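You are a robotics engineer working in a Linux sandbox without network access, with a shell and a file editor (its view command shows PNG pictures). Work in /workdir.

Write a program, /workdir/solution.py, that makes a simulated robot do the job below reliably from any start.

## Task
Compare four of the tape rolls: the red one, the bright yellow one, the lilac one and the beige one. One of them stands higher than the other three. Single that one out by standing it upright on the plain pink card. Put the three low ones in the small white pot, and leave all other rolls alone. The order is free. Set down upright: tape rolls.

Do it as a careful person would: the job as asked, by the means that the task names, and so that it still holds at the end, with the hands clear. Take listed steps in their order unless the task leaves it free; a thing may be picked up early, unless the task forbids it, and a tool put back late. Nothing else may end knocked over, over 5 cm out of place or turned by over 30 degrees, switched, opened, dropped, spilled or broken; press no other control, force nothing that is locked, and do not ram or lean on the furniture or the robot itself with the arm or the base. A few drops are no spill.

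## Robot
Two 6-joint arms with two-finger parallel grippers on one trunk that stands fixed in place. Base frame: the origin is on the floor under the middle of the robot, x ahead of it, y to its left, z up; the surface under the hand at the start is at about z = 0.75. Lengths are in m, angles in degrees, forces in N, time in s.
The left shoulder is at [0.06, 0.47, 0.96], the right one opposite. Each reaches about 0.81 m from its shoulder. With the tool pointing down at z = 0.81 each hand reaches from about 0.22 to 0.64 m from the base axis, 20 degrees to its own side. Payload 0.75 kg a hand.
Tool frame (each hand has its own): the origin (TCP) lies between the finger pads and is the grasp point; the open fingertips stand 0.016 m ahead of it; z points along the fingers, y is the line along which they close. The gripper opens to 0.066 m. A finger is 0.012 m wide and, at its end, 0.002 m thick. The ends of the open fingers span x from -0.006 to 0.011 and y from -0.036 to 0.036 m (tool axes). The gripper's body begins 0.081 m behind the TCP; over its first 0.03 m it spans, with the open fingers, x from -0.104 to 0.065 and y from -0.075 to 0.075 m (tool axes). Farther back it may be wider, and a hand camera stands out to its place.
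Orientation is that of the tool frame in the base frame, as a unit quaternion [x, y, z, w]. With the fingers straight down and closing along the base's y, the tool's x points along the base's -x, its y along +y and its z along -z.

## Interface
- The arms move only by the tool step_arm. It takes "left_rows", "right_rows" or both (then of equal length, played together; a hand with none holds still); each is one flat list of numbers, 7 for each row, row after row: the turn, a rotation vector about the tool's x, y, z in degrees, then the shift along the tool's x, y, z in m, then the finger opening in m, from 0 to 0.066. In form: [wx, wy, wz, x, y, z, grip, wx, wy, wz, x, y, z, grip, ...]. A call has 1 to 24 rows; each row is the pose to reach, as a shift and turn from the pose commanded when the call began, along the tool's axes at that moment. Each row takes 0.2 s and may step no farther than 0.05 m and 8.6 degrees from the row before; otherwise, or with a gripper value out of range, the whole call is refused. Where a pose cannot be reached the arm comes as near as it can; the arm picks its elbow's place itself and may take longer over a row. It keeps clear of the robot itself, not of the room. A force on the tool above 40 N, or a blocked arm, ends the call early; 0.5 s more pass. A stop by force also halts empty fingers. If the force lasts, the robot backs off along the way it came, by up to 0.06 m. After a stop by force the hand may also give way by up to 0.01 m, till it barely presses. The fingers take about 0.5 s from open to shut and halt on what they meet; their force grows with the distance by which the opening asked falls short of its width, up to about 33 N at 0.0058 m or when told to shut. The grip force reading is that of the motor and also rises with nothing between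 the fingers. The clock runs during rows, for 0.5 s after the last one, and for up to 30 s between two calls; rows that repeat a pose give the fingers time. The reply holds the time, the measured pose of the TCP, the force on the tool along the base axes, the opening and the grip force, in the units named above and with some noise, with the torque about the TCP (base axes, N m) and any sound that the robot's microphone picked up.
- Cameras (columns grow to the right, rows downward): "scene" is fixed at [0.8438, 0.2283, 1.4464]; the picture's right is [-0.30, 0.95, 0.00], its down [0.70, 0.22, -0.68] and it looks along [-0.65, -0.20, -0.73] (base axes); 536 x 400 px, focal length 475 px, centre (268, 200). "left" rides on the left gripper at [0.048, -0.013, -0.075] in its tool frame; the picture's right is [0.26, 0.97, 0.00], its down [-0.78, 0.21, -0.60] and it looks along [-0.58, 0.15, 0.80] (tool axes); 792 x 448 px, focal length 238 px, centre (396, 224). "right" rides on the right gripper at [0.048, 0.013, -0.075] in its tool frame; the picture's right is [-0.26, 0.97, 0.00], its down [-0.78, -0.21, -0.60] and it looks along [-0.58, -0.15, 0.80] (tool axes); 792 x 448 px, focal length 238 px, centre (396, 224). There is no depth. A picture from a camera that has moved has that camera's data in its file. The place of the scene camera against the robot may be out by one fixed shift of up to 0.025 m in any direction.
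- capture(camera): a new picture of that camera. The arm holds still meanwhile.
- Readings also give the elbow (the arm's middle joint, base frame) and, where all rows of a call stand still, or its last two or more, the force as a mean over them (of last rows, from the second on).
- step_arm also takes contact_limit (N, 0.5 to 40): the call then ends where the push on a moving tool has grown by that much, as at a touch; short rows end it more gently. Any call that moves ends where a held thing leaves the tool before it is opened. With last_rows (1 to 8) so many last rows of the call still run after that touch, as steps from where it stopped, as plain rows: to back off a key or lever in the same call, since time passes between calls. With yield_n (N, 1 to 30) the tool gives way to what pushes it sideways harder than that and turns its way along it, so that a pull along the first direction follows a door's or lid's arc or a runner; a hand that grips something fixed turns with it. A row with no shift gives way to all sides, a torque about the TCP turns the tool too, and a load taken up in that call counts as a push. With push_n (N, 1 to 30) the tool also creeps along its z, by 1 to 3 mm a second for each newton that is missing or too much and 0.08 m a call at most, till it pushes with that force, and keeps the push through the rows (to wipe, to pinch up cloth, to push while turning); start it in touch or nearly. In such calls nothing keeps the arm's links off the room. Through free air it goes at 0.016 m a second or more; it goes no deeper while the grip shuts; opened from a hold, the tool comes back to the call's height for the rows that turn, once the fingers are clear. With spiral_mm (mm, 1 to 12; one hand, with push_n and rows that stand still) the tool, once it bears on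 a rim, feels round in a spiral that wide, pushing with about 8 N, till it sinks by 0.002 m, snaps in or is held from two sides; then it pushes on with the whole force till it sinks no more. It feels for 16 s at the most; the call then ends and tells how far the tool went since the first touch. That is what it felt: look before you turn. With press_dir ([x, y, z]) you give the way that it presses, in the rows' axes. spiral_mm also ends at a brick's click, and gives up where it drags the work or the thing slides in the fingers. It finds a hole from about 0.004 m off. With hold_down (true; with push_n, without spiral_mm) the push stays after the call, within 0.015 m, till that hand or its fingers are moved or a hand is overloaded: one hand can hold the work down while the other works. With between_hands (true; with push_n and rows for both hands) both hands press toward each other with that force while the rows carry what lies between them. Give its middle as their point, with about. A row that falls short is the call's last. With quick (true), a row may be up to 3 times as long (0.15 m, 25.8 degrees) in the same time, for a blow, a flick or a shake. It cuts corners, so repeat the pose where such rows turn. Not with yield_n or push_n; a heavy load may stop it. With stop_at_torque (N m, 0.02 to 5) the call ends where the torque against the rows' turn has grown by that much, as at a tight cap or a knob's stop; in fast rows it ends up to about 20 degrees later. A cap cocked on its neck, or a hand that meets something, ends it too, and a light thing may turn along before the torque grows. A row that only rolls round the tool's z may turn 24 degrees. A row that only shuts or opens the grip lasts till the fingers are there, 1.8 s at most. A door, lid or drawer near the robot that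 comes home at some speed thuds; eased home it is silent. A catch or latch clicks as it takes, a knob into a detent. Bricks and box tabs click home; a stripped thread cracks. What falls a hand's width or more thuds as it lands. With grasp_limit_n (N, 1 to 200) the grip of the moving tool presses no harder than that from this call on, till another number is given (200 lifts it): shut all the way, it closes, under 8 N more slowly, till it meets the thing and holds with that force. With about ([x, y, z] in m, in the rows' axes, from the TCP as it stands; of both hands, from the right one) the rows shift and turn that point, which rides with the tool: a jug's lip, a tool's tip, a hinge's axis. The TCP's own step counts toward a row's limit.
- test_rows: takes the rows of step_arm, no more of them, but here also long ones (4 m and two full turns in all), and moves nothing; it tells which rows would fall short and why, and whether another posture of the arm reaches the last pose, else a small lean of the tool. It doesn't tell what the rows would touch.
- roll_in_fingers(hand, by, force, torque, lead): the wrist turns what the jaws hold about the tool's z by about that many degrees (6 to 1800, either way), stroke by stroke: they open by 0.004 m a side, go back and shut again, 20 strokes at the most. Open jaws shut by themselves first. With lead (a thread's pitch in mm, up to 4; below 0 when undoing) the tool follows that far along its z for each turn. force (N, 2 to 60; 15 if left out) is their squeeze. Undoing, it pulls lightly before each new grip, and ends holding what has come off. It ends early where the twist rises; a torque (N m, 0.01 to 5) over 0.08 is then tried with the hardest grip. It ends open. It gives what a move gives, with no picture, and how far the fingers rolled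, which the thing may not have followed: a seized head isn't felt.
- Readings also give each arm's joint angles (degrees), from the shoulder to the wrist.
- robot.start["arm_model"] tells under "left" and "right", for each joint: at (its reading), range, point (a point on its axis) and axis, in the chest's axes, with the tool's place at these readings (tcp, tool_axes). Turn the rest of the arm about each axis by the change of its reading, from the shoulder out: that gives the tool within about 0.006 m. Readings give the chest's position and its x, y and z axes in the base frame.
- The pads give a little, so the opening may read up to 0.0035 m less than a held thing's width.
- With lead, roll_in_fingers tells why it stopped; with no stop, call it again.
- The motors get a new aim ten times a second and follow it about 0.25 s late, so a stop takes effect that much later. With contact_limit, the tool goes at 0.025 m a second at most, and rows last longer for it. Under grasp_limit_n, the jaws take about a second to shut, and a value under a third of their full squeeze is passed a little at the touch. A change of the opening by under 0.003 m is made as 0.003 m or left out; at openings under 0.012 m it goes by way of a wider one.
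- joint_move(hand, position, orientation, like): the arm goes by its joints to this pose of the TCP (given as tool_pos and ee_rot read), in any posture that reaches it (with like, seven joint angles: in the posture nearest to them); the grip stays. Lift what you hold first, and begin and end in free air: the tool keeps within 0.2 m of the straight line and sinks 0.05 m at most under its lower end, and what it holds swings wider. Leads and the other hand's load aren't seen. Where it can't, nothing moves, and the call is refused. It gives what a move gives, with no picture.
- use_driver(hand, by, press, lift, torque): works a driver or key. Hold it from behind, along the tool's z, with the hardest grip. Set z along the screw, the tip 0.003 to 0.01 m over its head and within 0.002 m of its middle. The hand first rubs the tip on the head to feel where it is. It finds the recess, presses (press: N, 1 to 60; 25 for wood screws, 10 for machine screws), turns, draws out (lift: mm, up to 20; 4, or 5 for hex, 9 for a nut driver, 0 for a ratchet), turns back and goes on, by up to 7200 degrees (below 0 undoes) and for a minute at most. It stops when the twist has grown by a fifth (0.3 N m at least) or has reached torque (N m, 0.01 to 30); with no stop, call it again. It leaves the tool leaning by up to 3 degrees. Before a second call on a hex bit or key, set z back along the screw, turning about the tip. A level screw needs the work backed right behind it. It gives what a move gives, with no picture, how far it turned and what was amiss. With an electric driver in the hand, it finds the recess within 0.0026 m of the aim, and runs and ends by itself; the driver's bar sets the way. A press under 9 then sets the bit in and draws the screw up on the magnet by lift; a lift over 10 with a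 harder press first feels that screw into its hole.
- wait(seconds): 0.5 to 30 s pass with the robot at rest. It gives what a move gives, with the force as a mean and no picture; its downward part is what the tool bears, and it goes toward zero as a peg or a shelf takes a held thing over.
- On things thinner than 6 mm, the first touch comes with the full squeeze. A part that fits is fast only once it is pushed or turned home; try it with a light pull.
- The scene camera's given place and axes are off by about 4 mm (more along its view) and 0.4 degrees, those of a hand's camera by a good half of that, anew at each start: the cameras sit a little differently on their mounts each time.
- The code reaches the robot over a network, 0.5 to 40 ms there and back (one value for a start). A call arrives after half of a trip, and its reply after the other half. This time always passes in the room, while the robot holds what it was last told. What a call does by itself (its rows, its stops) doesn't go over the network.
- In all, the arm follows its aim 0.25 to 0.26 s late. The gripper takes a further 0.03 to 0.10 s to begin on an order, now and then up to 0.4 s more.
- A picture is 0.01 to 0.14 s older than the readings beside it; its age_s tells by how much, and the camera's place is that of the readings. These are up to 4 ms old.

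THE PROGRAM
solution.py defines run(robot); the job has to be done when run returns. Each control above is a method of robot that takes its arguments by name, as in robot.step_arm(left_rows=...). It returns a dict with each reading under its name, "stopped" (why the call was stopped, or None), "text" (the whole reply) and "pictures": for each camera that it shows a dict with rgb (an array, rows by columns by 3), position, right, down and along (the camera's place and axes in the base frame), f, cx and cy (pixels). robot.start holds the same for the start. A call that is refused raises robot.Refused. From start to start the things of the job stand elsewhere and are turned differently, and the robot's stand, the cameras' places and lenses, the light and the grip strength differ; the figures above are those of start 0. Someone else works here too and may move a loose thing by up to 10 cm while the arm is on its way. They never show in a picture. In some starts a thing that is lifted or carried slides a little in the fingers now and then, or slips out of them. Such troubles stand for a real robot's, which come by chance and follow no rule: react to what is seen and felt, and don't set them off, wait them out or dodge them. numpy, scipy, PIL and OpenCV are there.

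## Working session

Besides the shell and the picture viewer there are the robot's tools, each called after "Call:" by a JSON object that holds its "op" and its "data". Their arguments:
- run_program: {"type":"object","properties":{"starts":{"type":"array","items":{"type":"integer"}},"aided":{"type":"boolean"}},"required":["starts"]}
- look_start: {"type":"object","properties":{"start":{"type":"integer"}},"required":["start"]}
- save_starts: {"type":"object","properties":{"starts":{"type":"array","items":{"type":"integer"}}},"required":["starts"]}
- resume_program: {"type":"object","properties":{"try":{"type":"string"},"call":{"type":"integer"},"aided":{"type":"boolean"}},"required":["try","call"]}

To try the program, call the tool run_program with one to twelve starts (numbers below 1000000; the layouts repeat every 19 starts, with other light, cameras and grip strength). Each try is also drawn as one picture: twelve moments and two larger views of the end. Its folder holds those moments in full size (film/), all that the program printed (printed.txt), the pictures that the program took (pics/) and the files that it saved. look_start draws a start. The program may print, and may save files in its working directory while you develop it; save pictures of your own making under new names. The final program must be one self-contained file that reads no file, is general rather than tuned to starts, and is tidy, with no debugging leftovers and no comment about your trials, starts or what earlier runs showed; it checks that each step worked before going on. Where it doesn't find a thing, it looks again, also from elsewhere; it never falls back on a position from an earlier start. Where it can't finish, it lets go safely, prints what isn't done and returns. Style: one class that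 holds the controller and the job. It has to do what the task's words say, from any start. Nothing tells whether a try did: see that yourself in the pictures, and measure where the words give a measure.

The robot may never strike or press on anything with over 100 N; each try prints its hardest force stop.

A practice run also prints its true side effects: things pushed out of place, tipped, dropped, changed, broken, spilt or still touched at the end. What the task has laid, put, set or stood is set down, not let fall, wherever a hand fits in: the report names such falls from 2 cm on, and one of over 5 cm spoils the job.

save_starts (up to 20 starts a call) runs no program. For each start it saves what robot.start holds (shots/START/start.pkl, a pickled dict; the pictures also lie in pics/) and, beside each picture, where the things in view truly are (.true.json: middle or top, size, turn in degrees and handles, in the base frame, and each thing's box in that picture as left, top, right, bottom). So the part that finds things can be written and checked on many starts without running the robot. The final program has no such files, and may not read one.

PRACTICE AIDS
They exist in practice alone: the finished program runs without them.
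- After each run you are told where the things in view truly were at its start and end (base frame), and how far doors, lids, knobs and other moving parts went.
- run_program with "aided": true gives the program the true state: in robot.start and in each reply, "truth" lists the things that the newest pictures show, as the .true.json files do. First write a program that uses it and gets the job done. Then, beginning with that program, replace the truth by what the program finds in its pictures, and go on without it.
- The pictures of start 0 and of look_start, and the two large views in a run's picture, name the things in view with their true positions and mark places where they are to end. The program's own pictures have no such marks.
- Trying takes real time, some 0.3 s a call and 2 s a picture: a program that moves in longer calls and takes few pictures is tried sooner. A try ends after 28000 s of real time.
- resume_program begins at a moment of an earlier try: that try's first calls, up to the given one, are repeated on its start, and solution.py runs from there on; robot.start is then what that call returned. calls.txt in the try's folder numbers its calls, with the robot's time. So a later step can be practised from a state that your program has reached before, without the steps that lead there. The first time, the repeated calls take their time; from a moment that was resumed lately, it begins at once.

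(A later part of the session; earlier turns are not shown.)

```bash
cd /workdir && cat build.sh && wc -l src/* && cat src/a_vision.py
```

```text
#!/bin/bash
cd /workdir; cat src/a_vision.py src/b_job.py > dev/clean.py
if [ "$1" = final ]; then cp dev/clean.py solution.py; else cat dev/clean.py src/z_hooks.py $2 > solution.py; fi
python3 -c "import ast,sys; ast.parse(open('/workdir/solution.py').read())"
  314 src/a_vision.py
  650 src/b_job.py
   72 src/z_hooks.py
 1036 total
"""Stands the tallest of four tape rolls on the pink card and stacks the three low ones in the white pot."""
from contextlib import suppress
from itertools import product
from types import SimpleNamespace

import cv2
import numpy as np
from scipy.spatial.transform import Rotation

UP = np.array([0.0, 0.0, 1.0])
TABLE = 0.75
AREA = (0.41, 0.0), (0.25, 0.42)  # middle and half size of the table's part that is searched
LOOKOUTS = [(0.25, -0.3), (0.25, -0.1), (0.25, 0.1), (0.25, 0.3), (0.42, 0.22), (0.42, 0.05), (0.42, -0.05), (0.42, -0.22)]
CELL = 0.002

# Shapes. Walls are (radius, depth under the top); the tint is the colour direction in which a thing's edges show.
ROLLS = ("red", "yellow", "lilac", "beige")
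RADIUS = {"red": 0.0215, "yellow": 0.0215, "lilac": 0.0215, "beige": 0.0215, "pot": 0.0354, "card": 0.06}
HOLE = {"red": 0.0147, "yellow": 0.0147, "lilac": 0.0147, "beige": 0.0135, "pot": 0.0333}
CORE = 0.00175
TRIAL_HEIGHTS = (0.015, 0.044)
POT_HEIGHT, POT_DEPTH, POT_FLOOR = 0.070, 0.066, 0.0262
POT_WALL = [(0.0354, 0.001), (0.0353, 0.012), (0.0351, 0.024), (0.0347, 0.032), (0.0342, 0.040), (0.0331, 0.048),
            (0.0317, 0.056), (0.0300, 0.064)]
CARD = np.array([0.076, 0.102])
TINT = {"red": (1, -1, 0), "yellow": (0.4, 0.4, -0.8), "lilac": (0.3, -1.5, 1.2), "beige": (1.2, 0.3, -1.5), "pot": (0, 0, 0)}
# Hue, its tolerance, least and greatest saturation, in log ratios of red and of blue to green.
COLOURS = {"red": (-12, 25, 0.35, 9), "yellow": (-76, 16, 0.3, 9), "lilac": (62, 28, 0.1, 0.7), "beige": (-48, 38, 0.04, 0.5),
           "card": (-8, 27, 0.1, 0.36), "pot": (0, 400, -1, 0.16), "table": (0, 400, -1, 0.1)}

# The hand, in its tool frame.
OTHER = {"left": "right", "right": "left"}
JOINTS = [0, 1, 3, 4, 5, 6]
OPEN, ASTRIDE, LOOSE, SHUT = 0.066, 0.028, 0.013, 0.0
TIP = np.array([0.0032, 0.0, 0.0157])
BODY = np.array(list(product(np.linspace(-0.104, 0.065, 9), np.linspace(-0.075, 0.075, 8), [-0.081]))
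                + list(product([0.035, 0.05, 0.065], [-0.03, 0.0, 0.03], [-0.068])))


def turn(vector):
    return Rotation.from_rotvec(vector).as_matrix()


def rotvec(matrix):
    return Rotation.from_matrix(matrix).as_rotvec()


def unit(v):
    return v / np.linalg.norm(v, axis=-1, keepdims=True)


def apart(a, b):
    """Distance as seen from above."""
    return np.linalg.norm(np.asarray(a)[..., :2] - np.asarray(b)[..., :2], axis=-1)


def circle(n, axis=UP):
    u = unit(np.cross(axis, np.eye(3)[np.argmin(np.abs(axis))]))
    angles = np.linspace(0, 2 * np.pi, n, endpoint=False)[:, None]
    return np.cos(angles) * u + np.sin(angles) * np.cross(axis, u)


def attitude(yaw, lean):
    """Fingers down, their tips leaning out toward the yaw, the camera on the other side."""
    return turn([0, 0, yaw]) @ turn([0, -lean, 0]) @ np.diag([-1.0, 1.0, -1.0])


def finger(width, side, depths):
    """Corners of a finger's sections at these distances from its tip: [section, corner, xyz]."""
    d = np.asarray(depths, float)
    inner, outer = width / 2 + 0.098 * d, width / 2 + 0.0017 + 0.454 * np.minimum(d, 0.06)
    back, front = -0.0017 - 0.356 * d, 0.0082 + 0.197 * d
    corners = [(back, inner), (front, inner), (front, outer), (back, outer)]
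    return np.stack([np.stack([x, side * y, TIP[2] - d], -1) for x, y in corners], 1)


def fingers(width, depths):
    return np.vstack([finger(width, side, depths).reshape(-1, 3) for side in (-1, 1)])


def foot(thing):
    return thing.top - thing.height * thing.axis


def lean_of(hold):
    """The lean of the hand at which a held roll is upright."""
    return np.arctan2(-hold.axis[0], -hold.axis[2])


def outline(thing):
    """Points round the top and the foot of a roll or the pot."""
    ring = thing.top + RADIUS[thing.name] * circle(24, thing.axis)
    return np.vstack([ring, ring - thing.height * thing.axis])


def project(view, points):
    c = (points - view.eye) @ view.axes.T
    return view.centre + view.f * c[..., :2] / np.maximum(c[..., 2:], 1e-3)


def sample(image, pixels):
    p = pixels.astype(np.float32)
    return cv2.remap(image, p[..., 0], p[..., 1], cv2.INTER_LINEAR, borderMode=cv2.BORDER_CONSTANT)


def hide(view, body):
    hull = cv2.convexHull(np.clip(project(view, body), -3000, 3000).round().astype(np.int32))
    cv2.fillConvexPoly(view.free, hull, 0)
    cv2.polylines(view.free, [hull], True, 0, 8)


def make_view(picture, eye, axes, hidden=()):
    """A picture with its camera, a mask of what is not hidden, and colours balanced on the table's grey."""
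    view = SimpleNamespace(eye=eye, axes=axes, f=picture["f"], centre=np.array([picture["cx"], picture["cy"]]) - 0.5)
    rgb = picture["rgb"].astype(np.float32)
    view.free = np.zeros(rgb.shape[:2], np.float32)
    view.free[2:-2, 2:-2] = 1
    for body in hidden:
        hide(view, body)
    view.rgb = rgb
    _, colours, free = overhead(view, (0.43, 0.0), (0.16, 0.32), TABLE)
    colours = colours[free > 0] if free.sum() > 1000 else rgb[view.free > 0]
    plain = colours[(colours.min(1) > 0.7 * colours.max(1)) & (colours.max(1) < 245) & (colours.min(1) > 50)]
    grey = np.median(plain, 0) if len(plain) > 20 else np.full(3, 128.0)
    view.level = float(grey.mean())
    view.rgb = cv2.GaussianBlur(rgb * (view.level / grey).astype(np.float32), (0, 0), 0.6)
    return view


def grid(middle, half, z):
    x, y = (m + CELL * np.arange(-round(h / CELL), round(h / CELL) + 1) for m, h in zip(middle, np.broadcast_to(half, 2)))
    return np.stack(np.broadcast_arrays(x[:, None], y[None], z), -1)


def overhead(view, middle, half, z):
    """The picture as seen from above on the plane at height z: points, their colours and whether they are in sight."""
    points = grid(middle, half, z)
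    pixels = project(view, points)
    return points, sample(view.rgb, pixels), (sample(view.free, pixels) > 0.99).astype(np.float32)


def likeness(view, rgb, name):
    """How well colours agree with a thing's hue and saturation, from 0 to 1."""
    hue, tolerance, pale, vivid = COLOURS[name]
    log = np.log(rgb / view.level + 0.03)
    chroma = log[..., 0] - log[..., 1] + 1j * (log[..., 2] - log[..., 1])
    off = np.abs(np.angle(chroma * np.exp(-1j * np.radians(hue)), deg=True))
    margins = [4 * (1 - off / tolerance), (np.abs(chroma) - pale) / 0.04, (vivid - np.abs(chroma)) / 0.06]
    return np.clip(np.min(margins, 0) + 0.5, 0, 1).astype(np.float32)


def share_of_colour(view, points, name):
    pixels = project(view, points)[None]
    seen = sample(view.free, pixels)[0] > 0.99
    return float(likeness(view, sample(view.rgb, pixels)[0], name)[seen].mean()) if seen.any() else 0.0


def ring_candidates(view, name, middle, half, z):
    """Places at height z where a ring of the thing's colour surrounds a darker hole, with their scores."""
    points, rgb, free = overhead(view, middle, np.add(half, 20 * CELL), z)
    like, value = likeness(view, rgb, name) * free, rgb.max(2) + 1
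    rings, holes = ((0.0325, 0.0345, 0.0365), (0.029, 0.012)) if name == "pot" else ((0.0185,), (0.010,))

    def shifted(image, offset):
        return np.roll(image, -np.round(offset[:2] / CELL).astype(int), (0, 1))

    score, seen = 0, 0
    for way in circle(16):
        bright = np.max([shifted(value, r * way) for r in rings], 0)
        contrast = np.mean([np.clip((1 - shifted(value, r * way) / bright) / 0.25, 0, 1) for r in holes], 0)
        score = score + contrast * shifted(like, np.mean(rings) * way)
        seen = seen + shifted(free, np.mean(rings) * way)
    score = cv2.GaussianBlur(score / np.maximum(seen, 9), (0, 0), 0.8)[20:-20, 20:-20]
    peaks = np.argwhere((score == cv2.dilate(score, np.ones((9, 9)))) & (score > 0.4))
    return [(points[i + 20, j + 20], score[i, j]) for i, j in sorted(peaks, key=lambda p: -score[tuple(p)])[:3]]


def find_edges(view, points, tangents, outward, kinds, tint, reach):
    """Searches across a projected contour; gives the edge pixels, the normals, the strengths and what is in sight."""
    pixels = project(view, points)
    along = unit(project(view, points + 1e-4 * tangents) - pixels)
    normal = along[:, ::-1] * [1, -1]
    normal *= np.where(((project(view, points + 1e-4 * outward) - pixels) * normal).sum(1) < 0, -1, 1)[:, None]
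    steps = np.arange(-reach - 1, reach + 1.01, 0.5)
    line = pixels[:, None] + steps[None, :, None] * normal[:, None]
    colour = sum(sample(view.rgb, line + k * along[:, None]) for k in (-1, 0, 1)) / 3
    slope = (colour[:, 2:] - colour[:, :-2]) * (128 / view.level)
    light, hue = slope.mean(2), slope @ np.array(tint, np.float32)
    kinds = np.asarray(kinds)[:, None]
    strength = np.select([kinds == "brighter", kinds == "tinted", kinds == "untinted", kinds == "dull"],
                         [light, hue, -hue, np.hypot(np.maximum(-hue, 0), 0.6 * light)], np.abs(light))
    steps = steps[1:-1]
    peak = (strength[:, 1:-1] >= strength[:, :-2]) & (strength[:, 1:-1] > strength[:, 2:]) & (strength[:, 1:-1] > 0)
    rank = peak * np.sqrt(np.abs(strength[:, 1:-1])) * np.exp(-0.5 * (steps[1:-1] / reach) ** 2)
    i, k = np.arange(len(points)), rank.argmax(1) + 1
    a, b, c = strength[i, k - 1], strength[i, k], strength[i, k + 1]
    found = pixels + (steps[k] + 0.25 * np.clip((a - c) / np.minimum(a - 2 * b + c, -1e-6), -1, 1))[:, None] * normal
    seen = (sample(view.free, pixels[None])[0] > 0.99) & (sample(view.free, found[None])[0] > 0.99)
    return found, normal, np.where(peak[i, k - 1] & seen, b, 0), seen


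def pixel_slopes(view, points, normal):
    """How far contour points move along their normals in the picture for a shift in space."""
    c = (points - view.eye) @ view.axes.T
    return view.f / c[:, 2:] * np.c_[normal, -(normal * c[:, :2]).sum(1) / c[:, 2]] @ view.axes


def robust_step(jac, miss, trust, window, prior, aim):
    """One least-squares step that discounts stray edges; gives the step and its covariance."""
    step = np.zeros(jac.shape[1])
    for _ in range(4):
        weight = np.sqrt(np.clip(trust, 0, 1) / (1 + ((miss - jac @ step) / (0.3 * window)) ** 2))
        a = np.vstack([jac * weight[:, None], prior])
        covariance = np.linalg.inv(a.T @ a)
        step = covariance @ a.T @ np.r_[miss * weight, aim]
    return step, covariance


def contour(view, name, top, axis, height):
    """The visible edges of a roll or the pot: points, tangents, outward directions, kinds and depths."""
    radial = circle(72, axis)
    rings = [(HOLE[name], "brighter")]
    if name == "pot":
        wall, kind = POT_WALL, "any"
    else:
        wall, kind = [(RADIUS[name], 0.0), (RADIUS[name], height)], "dull" if name == "beige" else "untinted"
        rings += [] if name == "beige" else [(HOLE[name] + CORE, "tinted")]
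    parts = []
    if (view.eye - top) @ axis > 0:
        tangents = np.cross(axis, radial)
        parts = [(top + radius * r, t, r, ring_kind, 0.0) for radius, ring_kind in rings for r, t in zip(radial, tangents)]
    skin = np.array([top + r * radial - d * axis for r, d in wall])
    hull = cv2.convexHull(project(view, skin).reshape(-1, 2).astype(np.float32), returnPoints=False)[:, 0]
    for a, b in zip(hull, np.roll(hull, -1)):
        (ia, ka), (ib, kb) = divmod(a, 72), divmod(b, 72)
        n = max(1, int(abs(wall[ia][1] - wall[ib][1]) / 0.003))
        for s in (np.arange(n) + 0.5) / n:
            parts.append((skin[ia, ka] * (1 - s) + skin[ib, kb] * s, skin[ib, kb] - skin[ia, ka], radial[ka], kind,
                          wall[ia][1] * (1 - s) + wall[ib][1] * s))
    points, tangents, outward, kinds, depths = (np.array(column) for column in zip(*parts))
    return points, unit(tangents), outward, kinds, depths


def fit(view, name, top, height, axis=UP, tilt=0.01, floor=0.02, rise=1e-4, reach=0.004):
    """Fits a roll or the pot to the picture's edges; tilt, floor and rise say how far axis, foot and height may differ."""
    axis0, height0, foot0 = axis, height, top[2] - height
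    basis = np.linalg.svd(axis0[None])[2][1:]
    scale = view.f / max((top - view.eye) @ view.axes[2], 0.02)
    prior = np.vstack([np.diag(1 / np.array([0.05, 0.05, 0.05, tilt, tilt, rise])), np.array([0, 0, 1, 0, 0, -1]) / floor])
    for span in (1, 1, 0.6, 0.6, 0.35, 0.25, 0.25):
        window = max(1.5, round(2 * span * reach * scale) / 2)
        points, tangents, outward, kinds, depths = contour(view, name, top, axis, height)
        found, normal, strength, seen = find_edges(view, points, tangents, outward, kinds, TINT[name], window)
        slopes = pixel_slopes(view, points, normal)
        jac = np.c_[slopes, np.cross(points - top, slopes) @ basis.T, -(slopes @ axis) * depths / height]
        miss = ((found - project(view, points)) * normal).sum(1)
        aim = [0, 0, 0, *(basis @ np.cross(axis, axis0) / tilt), (height0 - height) / rise, (foot0 - top[2] + height) / floor]
        step, covariance = robust_step(jac, miss, strength / 10, window, prior, aim)
        top, axis, height = top + step[:3], turn(step[3:5] @ basis) @ axis, float(np.clip(height + step[5], 0.005, 0.08))
    good = (strength > 3) & (np.abs(miss - jac @ step) < max(0.7, 0.0005 * scale))
    colour = share_of_colour(view, top + (0.6 * RADIUS[name] + 0.4 * HOLE[name]) * circle(32, axis), name)
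    return SimpleNamespace(name=name, top=top, axis=axis, height=height, seen=seen.mean(), colour=colour,
                           match=good.sum() / max(seen.sum(), 1), doubt=np.sqrt(np.diag(covariance)[3:5].mean()))


def best_fit(view, name, starts, height, enough=0.8, **freedom):
    """The best of the fits from these (top, axis) pairs; it stops at one that is good enough."""
    fits = []
    for top, axis in starts:
        fits.append(fit(view, name, top, height, axis, **freedom))
        if fits[-1].match > enough and fits[-1].colour > 0.8:
            break
    return max(fits, key=lambda thing: thing.match + thing.colour)


def find_card(view, middle, half):
    """Lays the card's outline over the pink part of the table; where hidden edges leave a choice, it keeps near the middle."""
    points, rgb, free = overhead(view, middle, np.add(half, 35 * CELL), TABLE)
    pink = likeness(view, rgb, "card") * np.clip((rgb.max(2) / view.level - 0.35) / 0.15, 0, 1) * free
    cells = np.stack(np.mgrid[-35:36, -35:36], -1) * CELL
    pull, trials = 2500 * np.minimum(apart(points[35:-35, 35:-35], middle), 0.03), []
    for yaw in np.radians(np.arange(0, 180, 6)):
        inset = (CARD / 2 - np.abs(cells @ turn([0, 0, yaw])[:2, :2])).min(2)
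        shape = np.clip(inset / CELL + 0.5, 0, 1).astype(np.float32)
        score = cv2.matchTemplate((pink - 0.5 * free).astype(np.float32), shape, cv2.TM_CCORR) - pull
        trials.append((score.max(), yaw, shape, np.unravel_index(score.argmax(), score.shape)))
    _, yaw, shape, (i, j) = max(trials, key=lambda trial: trial[0])
    covered, seen = ((image[i:i + 71, j:j + 71] * shape).sum() / shape.sum() for image in (pink, free))
    card = SimpleNamespace(name="card", top=points[i + 35, j + 35], yaw=yaw, height=0.0, seen=seen, match=covered / max(seen, 0.01))
    return card if card.match > 0.7 and seen > 0.3 else None


def mount_error(view, width):
    """Shift of a hand camera on its mount, from the fingers' outline, and how well that fits; the view is in the tool frame."""
    points, tangents, outward = [], [], []
    for side in (-1, 1):
        corners = finger(width, side, np.arange(0.002, 0.031, 0.001))
        for k, out in ((0, -1), (2, 1)):
            points += list(corners[:, k])
            tangents += [unit(corners[-1, k] - corners[0, k])] * len(corners)
            outward += [(out, 0.5 * out * side, 0)] * len(corners)
        end = finger(width, side, [0])[0]
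        points += list(np.linspace(end[0], end[1], 14)[2:-2])
        tangents += [(1, 0, 0)] * 10
        outward += [(0, -side, 1)] * 10
    points, tangents, outward = (np.array(a, float) for a in (points, tangents, outward))
    shift = np.zeros(3)
    for window in (12, 12, 8, 5, 3, 2):
        found, normal, strength, _ = find_edges(view, points - shift, tangents, outward, ["brighter"] * len(points), (0, 0, 0), window)
        jac = -pixel_slopes(view, points - shift, normal)
        miss = ((found - project(view, points - shift)) * normal).sum(1)
        step, _ = robust_step(jac, miss, strength / 20, window, np.eye(3) / 0.004, -shift / 0.004)
        shift += step
    return shift, np.mean((strength > 5) & (np.abs(miss - jac @ step) < 0.8))
```

```bash
cd /workdir && sed -n 1,330p src/b_job.py
```

```text
class RollSorter:
    """Controller and job. Rolls are pinched by their walls, which leaves the fingers room to follow them into the pot."""

    CLEAR = TABLE + POT_HEIGHT + 0.03  # what the hand carries passes over everything at this height
    LEANS = np.radians(np.arange(4, 42, 2))
    BANKS = np.radians([0, 5, 10, 15])  # tipped sideways, the fingers go deeper into the pot
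    EASY_LEAN = np.radians(18.5)  # beyond this a roll is passed to the other hand by way of the table

    def __init__(self, robot):
        self.robot, self.state = robot, robot.start
        self.things, self.heights, self.potted = {}, {}, []
        self.scene_shift = np.zeros(3)
        self.side = 1  # which of a roll's two walls is preferred
        self.bare = np.full(grid(*AREA, TABLE).shape[:2], 0.5)  # for each cell of the table, the belief that nothing lies on it
        self.arms = {hand: self.describe_arm(hand) for hand in OTHER}
        for hand, arm in self.arms.items():
            arm.aim = self.pose(hand)

    # ----- arms -----

    def describe_arm(self, hand):
        model, chest = self.robot.start["arm_model"][hand], np.array(self.robot.start["chest position"])
        points, tcp = np.array(model["point"])[JOINTS] + chest, np.array(model["tcp"]) + chest
        return SimpleNamespace(
            at=np.radians(model["at"])[JOINTS], range=np.radians(model["range"])[JOINTS], points=points, tcp=tcp,
            axes=unit(np.array(model["axis"])[JOINTS]), rot=Rotation.from_matrix(np.array(model["tool_axes"]).T).as_matrix(),
            shoulder=points[1], hand_length=np.linalg.norm(tcp - points[4]),
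            span=np.linalg.norm(points[2] - points[1]) + np.linalg.norm(points[4] - points[2]) - 0.029,
            sag=np.radians([0, 0.8, 0.3, 0, 0, 0]), play=np.radians([0.17, 1.0, 0.42, 0.2, 0.25, 0.2]),
            offset=np.zeros(6), offset_doubt=np.diag(np.radians([0.5, 1.2, 1.2, 4, 1.5, 3]) ** 2),
            eagerness=0.45, mount=None, grip=OPEN, held=None, parked=False)

    def forward(self, hand, q):
        """Place, attitude and Jacobian of the tool at these joint angles."""
        arm = self.arms[hand]
        rot, shift, axes, points = np.eye(3), np.zeros(3), [], []
        for axis, point, step in zip(arm.axes, arm.points, turn(arm.axes * (q - arm.at)[:, None])):
            axes.append(rot @ axis)
            points.append(rot @ point + shift)
            shift = shift + rot @ (point - step @ point)
            rot = rot @ step
        tcp = rot @ arm.tcp + shift
        return tcp, rot @ arm.rot, np.vstack([np.cross(axes, tcp - points).T, np.transpose(axes)])

    def inverse(self, hand, pos, rot, q):
        low, high = self.arms[hand].range.T
        for _ in range(40):
            p, r, jac = self.forward(hand, q)
            error = np.r_[pos - p, rotvec(rot @ r.T)]
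            if np.abs(error).max() < 2e-5:
                break
            step = np.linalg.solve(jac.T @ jac + 1e-5 * np.eye(6), jac.T @ error)
            q = np.clip(q + step * min(1.0, 0.4 / np.abs(step).max()), low + 0.06, high - 0.06)
        return q

    def joints(self, hand):
        """The joint readings, refined by the finer reading of the tool's place."""
        q = np.radians(self.state[hand + "_joint angles"])[JOINTS]
        pos, _, jac = self.forward(hand, q)
        miss = self.state[hand + "_tool_pos"] - pos
        return q + np.linalg.lstsq(np.vstack([5 * jac[:3], np.eye(6)]), np.r_[5 * miss, np.zeros(6)], rcond=None)[0]

    def pose(self, hand):
        return np.array(self.state[hand + "_tool_pos"]), self.forward(hand, self.joints(hand))[1]

    def skew(self, hand, q):
        """The turn from the attitude that is read to the true one."""
        return turn(self.forward(hand, q)[2][3:] @ self.arms[hand].offset)

    def true_pose(self, hand):
        pos, rot = self.pose(hand)
        return pos, self.skew(hand, self.joints(hand)) @ rot

    def width(self, hand):
        return self.state[hand + "_width"]

    def rows(self, hand, poses):
        """Poses as the argument that the robot takes."""
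        (pos, rot), grip = self.arms[hand].aim, self.arms[hand].grip
        return {hand + "_rows": [float(v) for p, r in poses for v in (*np.degrees(rotvec(rot.T @ r)), *(rot.T @ (p - pos)), grip)]}

    def send(self, hand, aims):
        """Plays poses in steps that the robot accepts."""
        arm, poses = self.arms[hand], []
        pos, rot = arm.aim
        for p, r in aims:
            spin = rotvec(rot.T @ r)
            n = int(max(np.linalg.norm(p - pos) / 0.048, np.linalg.norm(spin) / np.radians(8.2))) + 1
            poses += [(pos + (p - pos) * k / n, rot @ turn(spin * k / n)) for k in range(1, n + 1)]
            pos, rot = p, r
        for first in range(0, len(poses), 24):
            batch = poses[first:first + 24]
            self.state = self.robot.step_arm(**self.rows(hand, batch))
            arm.aim = batch[-1]
            if self.state["stopped"]:
                arm.aim, arm.eagerness = self.pose(hand), 1.0  # a stop changes how the joints sag
                raise RuntimeError(self.state["stopped"])
            if "out of reach" in self.state["text"]:
                arm.aim, arm.eagerness = self.forward(hand, self.joints(hand) - arm.sag)[:2], 0.7
                raise RuntimeError(f"the {hand} hand fell short of its aim")

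    def move(self, hand, path, pace=0.04, learn=True):
        """Goes along straight lines through true poses, aiming each joint ahead by its sag and friction; gives the miss."""
        arm = self.arms[hand]
        arm.parked = False
        q, (pos, rot) = self.joints(hand), self.pose(hand)
        lag = q - self.inverse(hand, *arm.aim, q)
        run, anchor, aims = np.zeros(6), q, []
        for goal, true_rot in path:
            goal_rot = self.skew(hand, self.inverse(hand, goal, true_rot, q)).T @ true_rot
            spin = rotvec(rot.T @ goal_rot)
            n = int(1.5 * max(np.linalg.norm(goal - pos) / pace, np.linalg.norm(spin) / np.radians(7))) + 1
            for s in np.arange(1, n + 1) / n:
                s = s * s * (3 - 2 * s)
                q = self.inverse(hand, pos + (goal - pos) * s, rot @ turn(spin * s), q)
                change = q - anchor
                moving = np.abs(change) > np.radians([0.05, 0.05, 0.08, 0.2, 0.15, 0.3])
                run = np.where(moving, np.where(run * change > 0, run, 0) + change, run)
                anchor = np.where(moving, q, anchor)
                lag = np.where(moving, arm.sag - np.sign(change) * arm.play, lag)
                aims.append(self.forward(hand, anchor - lag)[:2])
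            pos, rot = goal, goal_rot
        elbow = self.joints(hand)[2]
        self.send(hand, aims)
        if min(elbow, q[2]) < np.radians(42) and abs(elbow - q[2]) > np.radians(10):
            self.state = self.robot.wait(seconds=0.5)  # a stretched arm takes longer to settle
        if learn:
            miss = np.clip(self.joints(hand) - anchor, -0.022 * arm.eagerness, 0.022 * arm.eagerness) * (np.abs(run) > np.radians(0.5))
            arm.sag = arm.sag + arm.eagerness * miss
            arm.play = np.clip(arm.play - 0.45 * (1 - arm.eagerness) * miss * np.sign(run), 0.001, 0.03)
            arm.eagerness = 0.5 * arm.eagerness + 0.225
        self.check_hold(hand)
        return self.pose(hand)[0] - pos

    def set_grip(self, hand, width):
        self.arms[hand].grip = width
        self.send(hand, [self.arms[hand].aim])

    def raised(self, hand, pos, rot, level):
        """The same pose, lifted where needed till the fingertips and what they hold are above the level."""
        held = self.arms[hand].held
        lowest = pos[2] + (rot @ (foot(held) if held else TIP))[2]
        return pos + max(0.0, level - lowest) * UP, rot

    def travel(self, hand, pos, rot):
        """Goes up, across above everything on the table, and down; the other arm makes way first."""
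        self.park(OTHER[hand])
        path = [self.raised(hand, *self.true_pose(hand), self.CLEAR), self.raised(hand, pos, rot, self.CLEAR), (pos, rot)]
        return self.move(hand, path)

    def park(self, hand):
        arm = self.arms[hand]
        if arm.parked:
            return
        pos = np.array([0.27, np.copysign(0.36, arm.shoulder[1]), 1.0])
        rot = attitude(self.bearing(hand, pos), 0)
        here, here_rot = self.raised(hand, *self.true_pose(hand), self.CLEAR)
        if here[2] < 0.95:
            self.move(hand, [(here, here_rot), (here + 0.06 * (unit(pos - here) + UP), here_rot)])
        try:
            self.state = self.robot.joint_move(hand=hand, position=pos.tolist(), orientation=Rotation.from_matrix(rot).as_quat().tolist())
            arm.aim = self.pose(hand) if self.state["stopped"] else (pos, rot)
        except self.robot.Refused:
            self.move(hand, [(pos, rot)])
        arm.parked = True

    # ----- choosing hands and attitudes -----

    def bearing(self, hand, pos):
        x, y = pos[:2] - self.arms[hand].shoulder[:2]
        return np.arctan2(y, x)

    def nearest_hand(self, pos):
        return min(self.arms, key=lambda hand: apart(self.arms[hand].shoulder, pos))

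    def reaches(self, hand, pos, rot, spare=0.0):
        arm = self.arms[hand]
        return np.linalg.norm(pos - arm.hand_length * rot[:, 2] - arm.shoulder) <= arm.span - spare

    def clears_body(self, hand, pos, rot, spare):
        """Near the robot's own stand, asks whether the hand may go down to this pose."""
        if pos[0] > 0.3:
            return True
        self.park(OTHER[hand])
        q = self.inverse(hand, pos, rot, self.joints(hand))
        (here, here_rot), pos, rot = self.arms[hand].aim, pos - [spare + 0.001, 0, 0], self.skew(hand, q).T @ rot
        path = [(here + 0.05 * UP, here_rot), (pos + 0.13 * UP, rot), (pos, rot)]
        return "fall short" not in self.robot.test_rows(**self.rows(hand, path))["text"]

    def clearance(self, pos, rot, width, names):
        """Least gap between the hand and the things other than the named ones."""
        points = pos + np.vstack([fingers(width, np.arange(0, 0.1, 0.005)), BODY]) @ rot.T
        others = [t for t in self.things.values() if t.name not in names and t.height > 0]
        return min([np.maximum(apart(points, t.top) - RADIUS[t.name], points[:, 2] - t.top[2]).min() for t in others], default=1.0)

    def grasp(self, name, side, lean):
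        """How a roll sits in the tool frame when its wall is pinched at this lean, with its middle to this side."""
        height = self.heights[name]
        bite = np.clip(height - 0.005, 0.008, 0.016)
        top = TIP + [-0.06 * bite, side * (RADIUS[name] + HOLE[name]) / 2, -bite]
        return SimpleNamespace(name=name, side=side, height=height, top=top, axis=attitude(0, lean).T @ UP)

    def attitude_at(self, hand, place, hold, spare=0.0):
        """An attitude in which the hand takes or leaves a roll at a place, clear of the neighbours, or None."""
        at_pot = place.name == "pot"
        low = np.r_[place.top[:2], TABLE + 0.02 * at_pot]
        tips = [0] if spare else [0, 3, 6, 9]  # where the reach runs short, the roll may tip a little
        for tip, swing in product(np.radians(tips), np.radians([0, 15, -15, 30, -30, 45, -45, 60, -60])):
            rot = attitude(self.bearing(hand, low) + swing, max(lean_of(hold), 0) + tip)
            rots = [rot @ turn([bank * hold.side, 0, 0]) for bank in (self.BANKS if at_pot else [0])]
            poses = [(low - rot @ foot(hold), rot) for rot in rots]
            if all(self.reaches(hand, pos + (self.CLEAR - low[2]) * UP, rot, spare)
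                   and self.clearance(pos, rot, ASTRIDE, (place.name, hold.name)) > 0.004 + 0.5 * spare for pos, rot in poses):
                if self.clears_body(hand, *poses[-1], spare):
                    return rots[0]
        return None

    def easiest_grasp(self, hands, roll, target):
        """The least lean at which one of the hands gets to both places, with that hand and its grasp."""
        hands = sorted(hands, key=lambda hand: apart([roll.top, target.top], self.arms[hand].shoulder).max())
        for lean, hand, side in product(self.LEANS, hands, (self.side, -self.side)):
            hold = self.grasp(roll.name, side * np.sign(self.arms[hand].shoulder[1]), lean)
            if all(self.attitude_at(hand, place, hold, spare=0.006) is not None for place in (target, roll)):
                return lean, hand, hold, target
        return np.inf, None, None, target

    def plan(self, name, goal):
        """Hand, grasp and destination for a roll: the goal, or a free spot from which the other hand can take it there."""
        roll, target = self.things[name], self.things[goal]
        best = self.easiest_grasp(self.arms, roll, target)
        giver, taker = self.nearest_hand(roll.top), self.nearest_hand(target.top)
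        if best[0] > self.EASY_LEAN and giver != taker:
            for spot in self.free_spots(name)[:1]:
                first = self.easiest_grasp([giver], roll, spot)
                second = self.easiest_grasp([taker], SimpleNamespace(name=name, top=spot.top), target)
                if max(first[0], second[0]) < best[0] - 0.06:
                    best = first
        if best[1] is None:
            raise RuntimeError(f"no hand gets from the {name} roll to the {goal}")
        return best[1:]

    # ----- seeing -----

    def look_at_scene(self):
        picture = self.robot.capture(camera="scene")["pictures"]["scene"]
        view = make_view(picture, picture["position"] + self.scene_shift, np.array([picture[k] for k in ("right", "down", "along")]))
        view.hand = None
        return view

    def look(self, hand, follow=True):
        """A view from a hand's camera, placed by the true attitude, with the fingers and what they hold masked."""
        arm, picture = self.arms[hand], self.robot.capture(camera=hand)["pictures"][hand]
        (pos, rot), width = self.pose(hand), self.width(hand)
        eye, axes = rot.T @ (picture["position"] - pos), np.array([picture[k] for k in ("right", "down", "along")]) @ rot
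        if arm.mount is None and width > 0.05:
            shift, quality = mount_error(make_view(picture, eye, axes), width)
            arm.mount = shift if quality > 0.7 else None
        eye, rot = eye + (0 if arm.mount is None else arm.mount), self.true_pose(hand)[1]
        parts = [finger(width, side, [0, 0.06]).reshape(-1, 3) for side in (-1, 1)]
        parts += [np.array(list(product((-0.024, 0.029), side * (width / 2 + np.array([0.004, 0.028])), (-0.047, -0.08)))) for side in (-1, 1)]
        view = make_view(picture, pos + rot @ eye, axes @ rot.T, [pos + part @ rot.T for part in parts])
        view.hand = hand
        if arm.held:
            if follow:
                self.measure_held(view)
            hide(view, pos + outline(arm.held) @ rot.T)
        self.survey(view)
        return view

    def survey(self, view):
        """Notes where the view shows the bare table."""
        _, rgb, free = overhead(view, *AREA, TABLE)
        bare = (likeness(view, cv2.blur(rgb, (3, 3)), "table") > 0.5) & (rgb.mean(2) > 0.4 * view.level)
        bare = cv2.morphologyEx(bare.astype(np.uint8), cv2.MORPH_CLOSE, np.ones((3, 3)))
        self.bare += 0.5 * cv2.erode(free, np.ones((3, 3))) * (bare - self.bare)

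    def measure_held(self, view):
        """Follows how the roll sits in the fingers, where it may have slid or swung."""
        held, (pos, rot) = self.arms[view.hand].held, self.true_pose(view.hand)
        swings = [turn([0, angle, 0]) for angle in np.radians([0, 12, -12, 25, -25])]
        starts = [(pos + rot @ (TIP + swing @ (held.top - TIP + [0, 0, slide])), rot @ swing @ held.axis)
                  for slide in (0, 0.004, -0.004) for swing in swings]
        roll = best_fit(view, held.name, starts, held.height, enough=0.7, tilt=0.05, floor=0.004)
        if roll.match > 0.6 and roll.colour > 0.6:
            held.top, held.axis = rot.T @ (roll.top - pos), rot.T @ roll.axis

    def level_view(self, view, thing):
        """Learns the joints' offsets from the lean with which an upright thing appears, and turns the view by them."""
        arm, q, pos = self.arms[view.hand], self.joints(view.hand), self.pose(view.hand)[0]
        slopes, lean = self.forward(view.hand, q)[2][3:5], np.cross(thing.axis, UP)[:2]
        doubt = arm.offset_doubt + np.radians(0.15) ** 2 * np.eye(6)
        weight = np.linalg.inv(slopes @ doubt @ slopes.T + (thing.doubt ** 2 + np.radians(0.5) ** 2) * np.eye(2))
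        if lean @ weight @ lean < 20:
            gain, before = doubt @ slopes.T @ weight, self.skew(view.hand, q)
            arm.offset, arm.offset_doubt = arm.offset + gain @ lean, doubt - gain @ slopes @ doubt
            change = self.skew(view.hand, q) @ before.T
            view.eye, view.axes, thing.top = pos + change @ (view.eye - pos), view.axes @ change.T, pos + change @ (thing.top - pos)

    def find(self, view, name, middle, half):
        """The card, the pot or an upright roll in this part of the table, or None."""
        if name == "card":
            return find_card(view, middle, half)
        heights = [POT_HEIGHT] if name == "pot" else [self.heights[name]] if name in self.heights else TRIAL_HEIGHTS
        rated = []
        for height in heights:
            for top, score in ring_candidates(view, name, middle, half, TABLE + height):
                if view.hand:
                    starts = [(top + shift, UP) for shift in [0, *(0.15 * RADIUS[name] * circle(6))]]
                    thing = best_fit(view, name, starts, height, tilt=0.01, floor=0.002)
                else:
                    thing = fit(view, name, top, height, tilt=0.003, floor=0.0002)
                standing = abs(thing.top[2] - height - TABLE) < 0.008 + 0.1 * apart(thing.top, view.eye) and thing.axis[2] > 0.98
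                if standing and thing.seen > 0.35 and thing.colour > 0.6 and thing.match > (0.5 if view.hand else 0.4) and thing.match + score > 1.15:
                    rated.append((thing.match + score + thing.colour + 0.3 * thing.seen, thing))
                    if thing.match > 0.7:
                        break
        if not rated:
            return None
        thing = max(rated, key=lambda pair: pair[0])[1]
        if view.hand is None:
            return thing
        if thing.seen > 0.85 and not self.arms[view.hand].held:
            leaning = fit(view, name, thing.top, thing.height, tilt=0.08, reach=0.003)
            if leaning.match > max(0.7, thing.match - 0.05):
                thing = leaning
                self.level_view(view, thing)
        return fit(view, name, thing.top, thing.height, reach=0.003)
```

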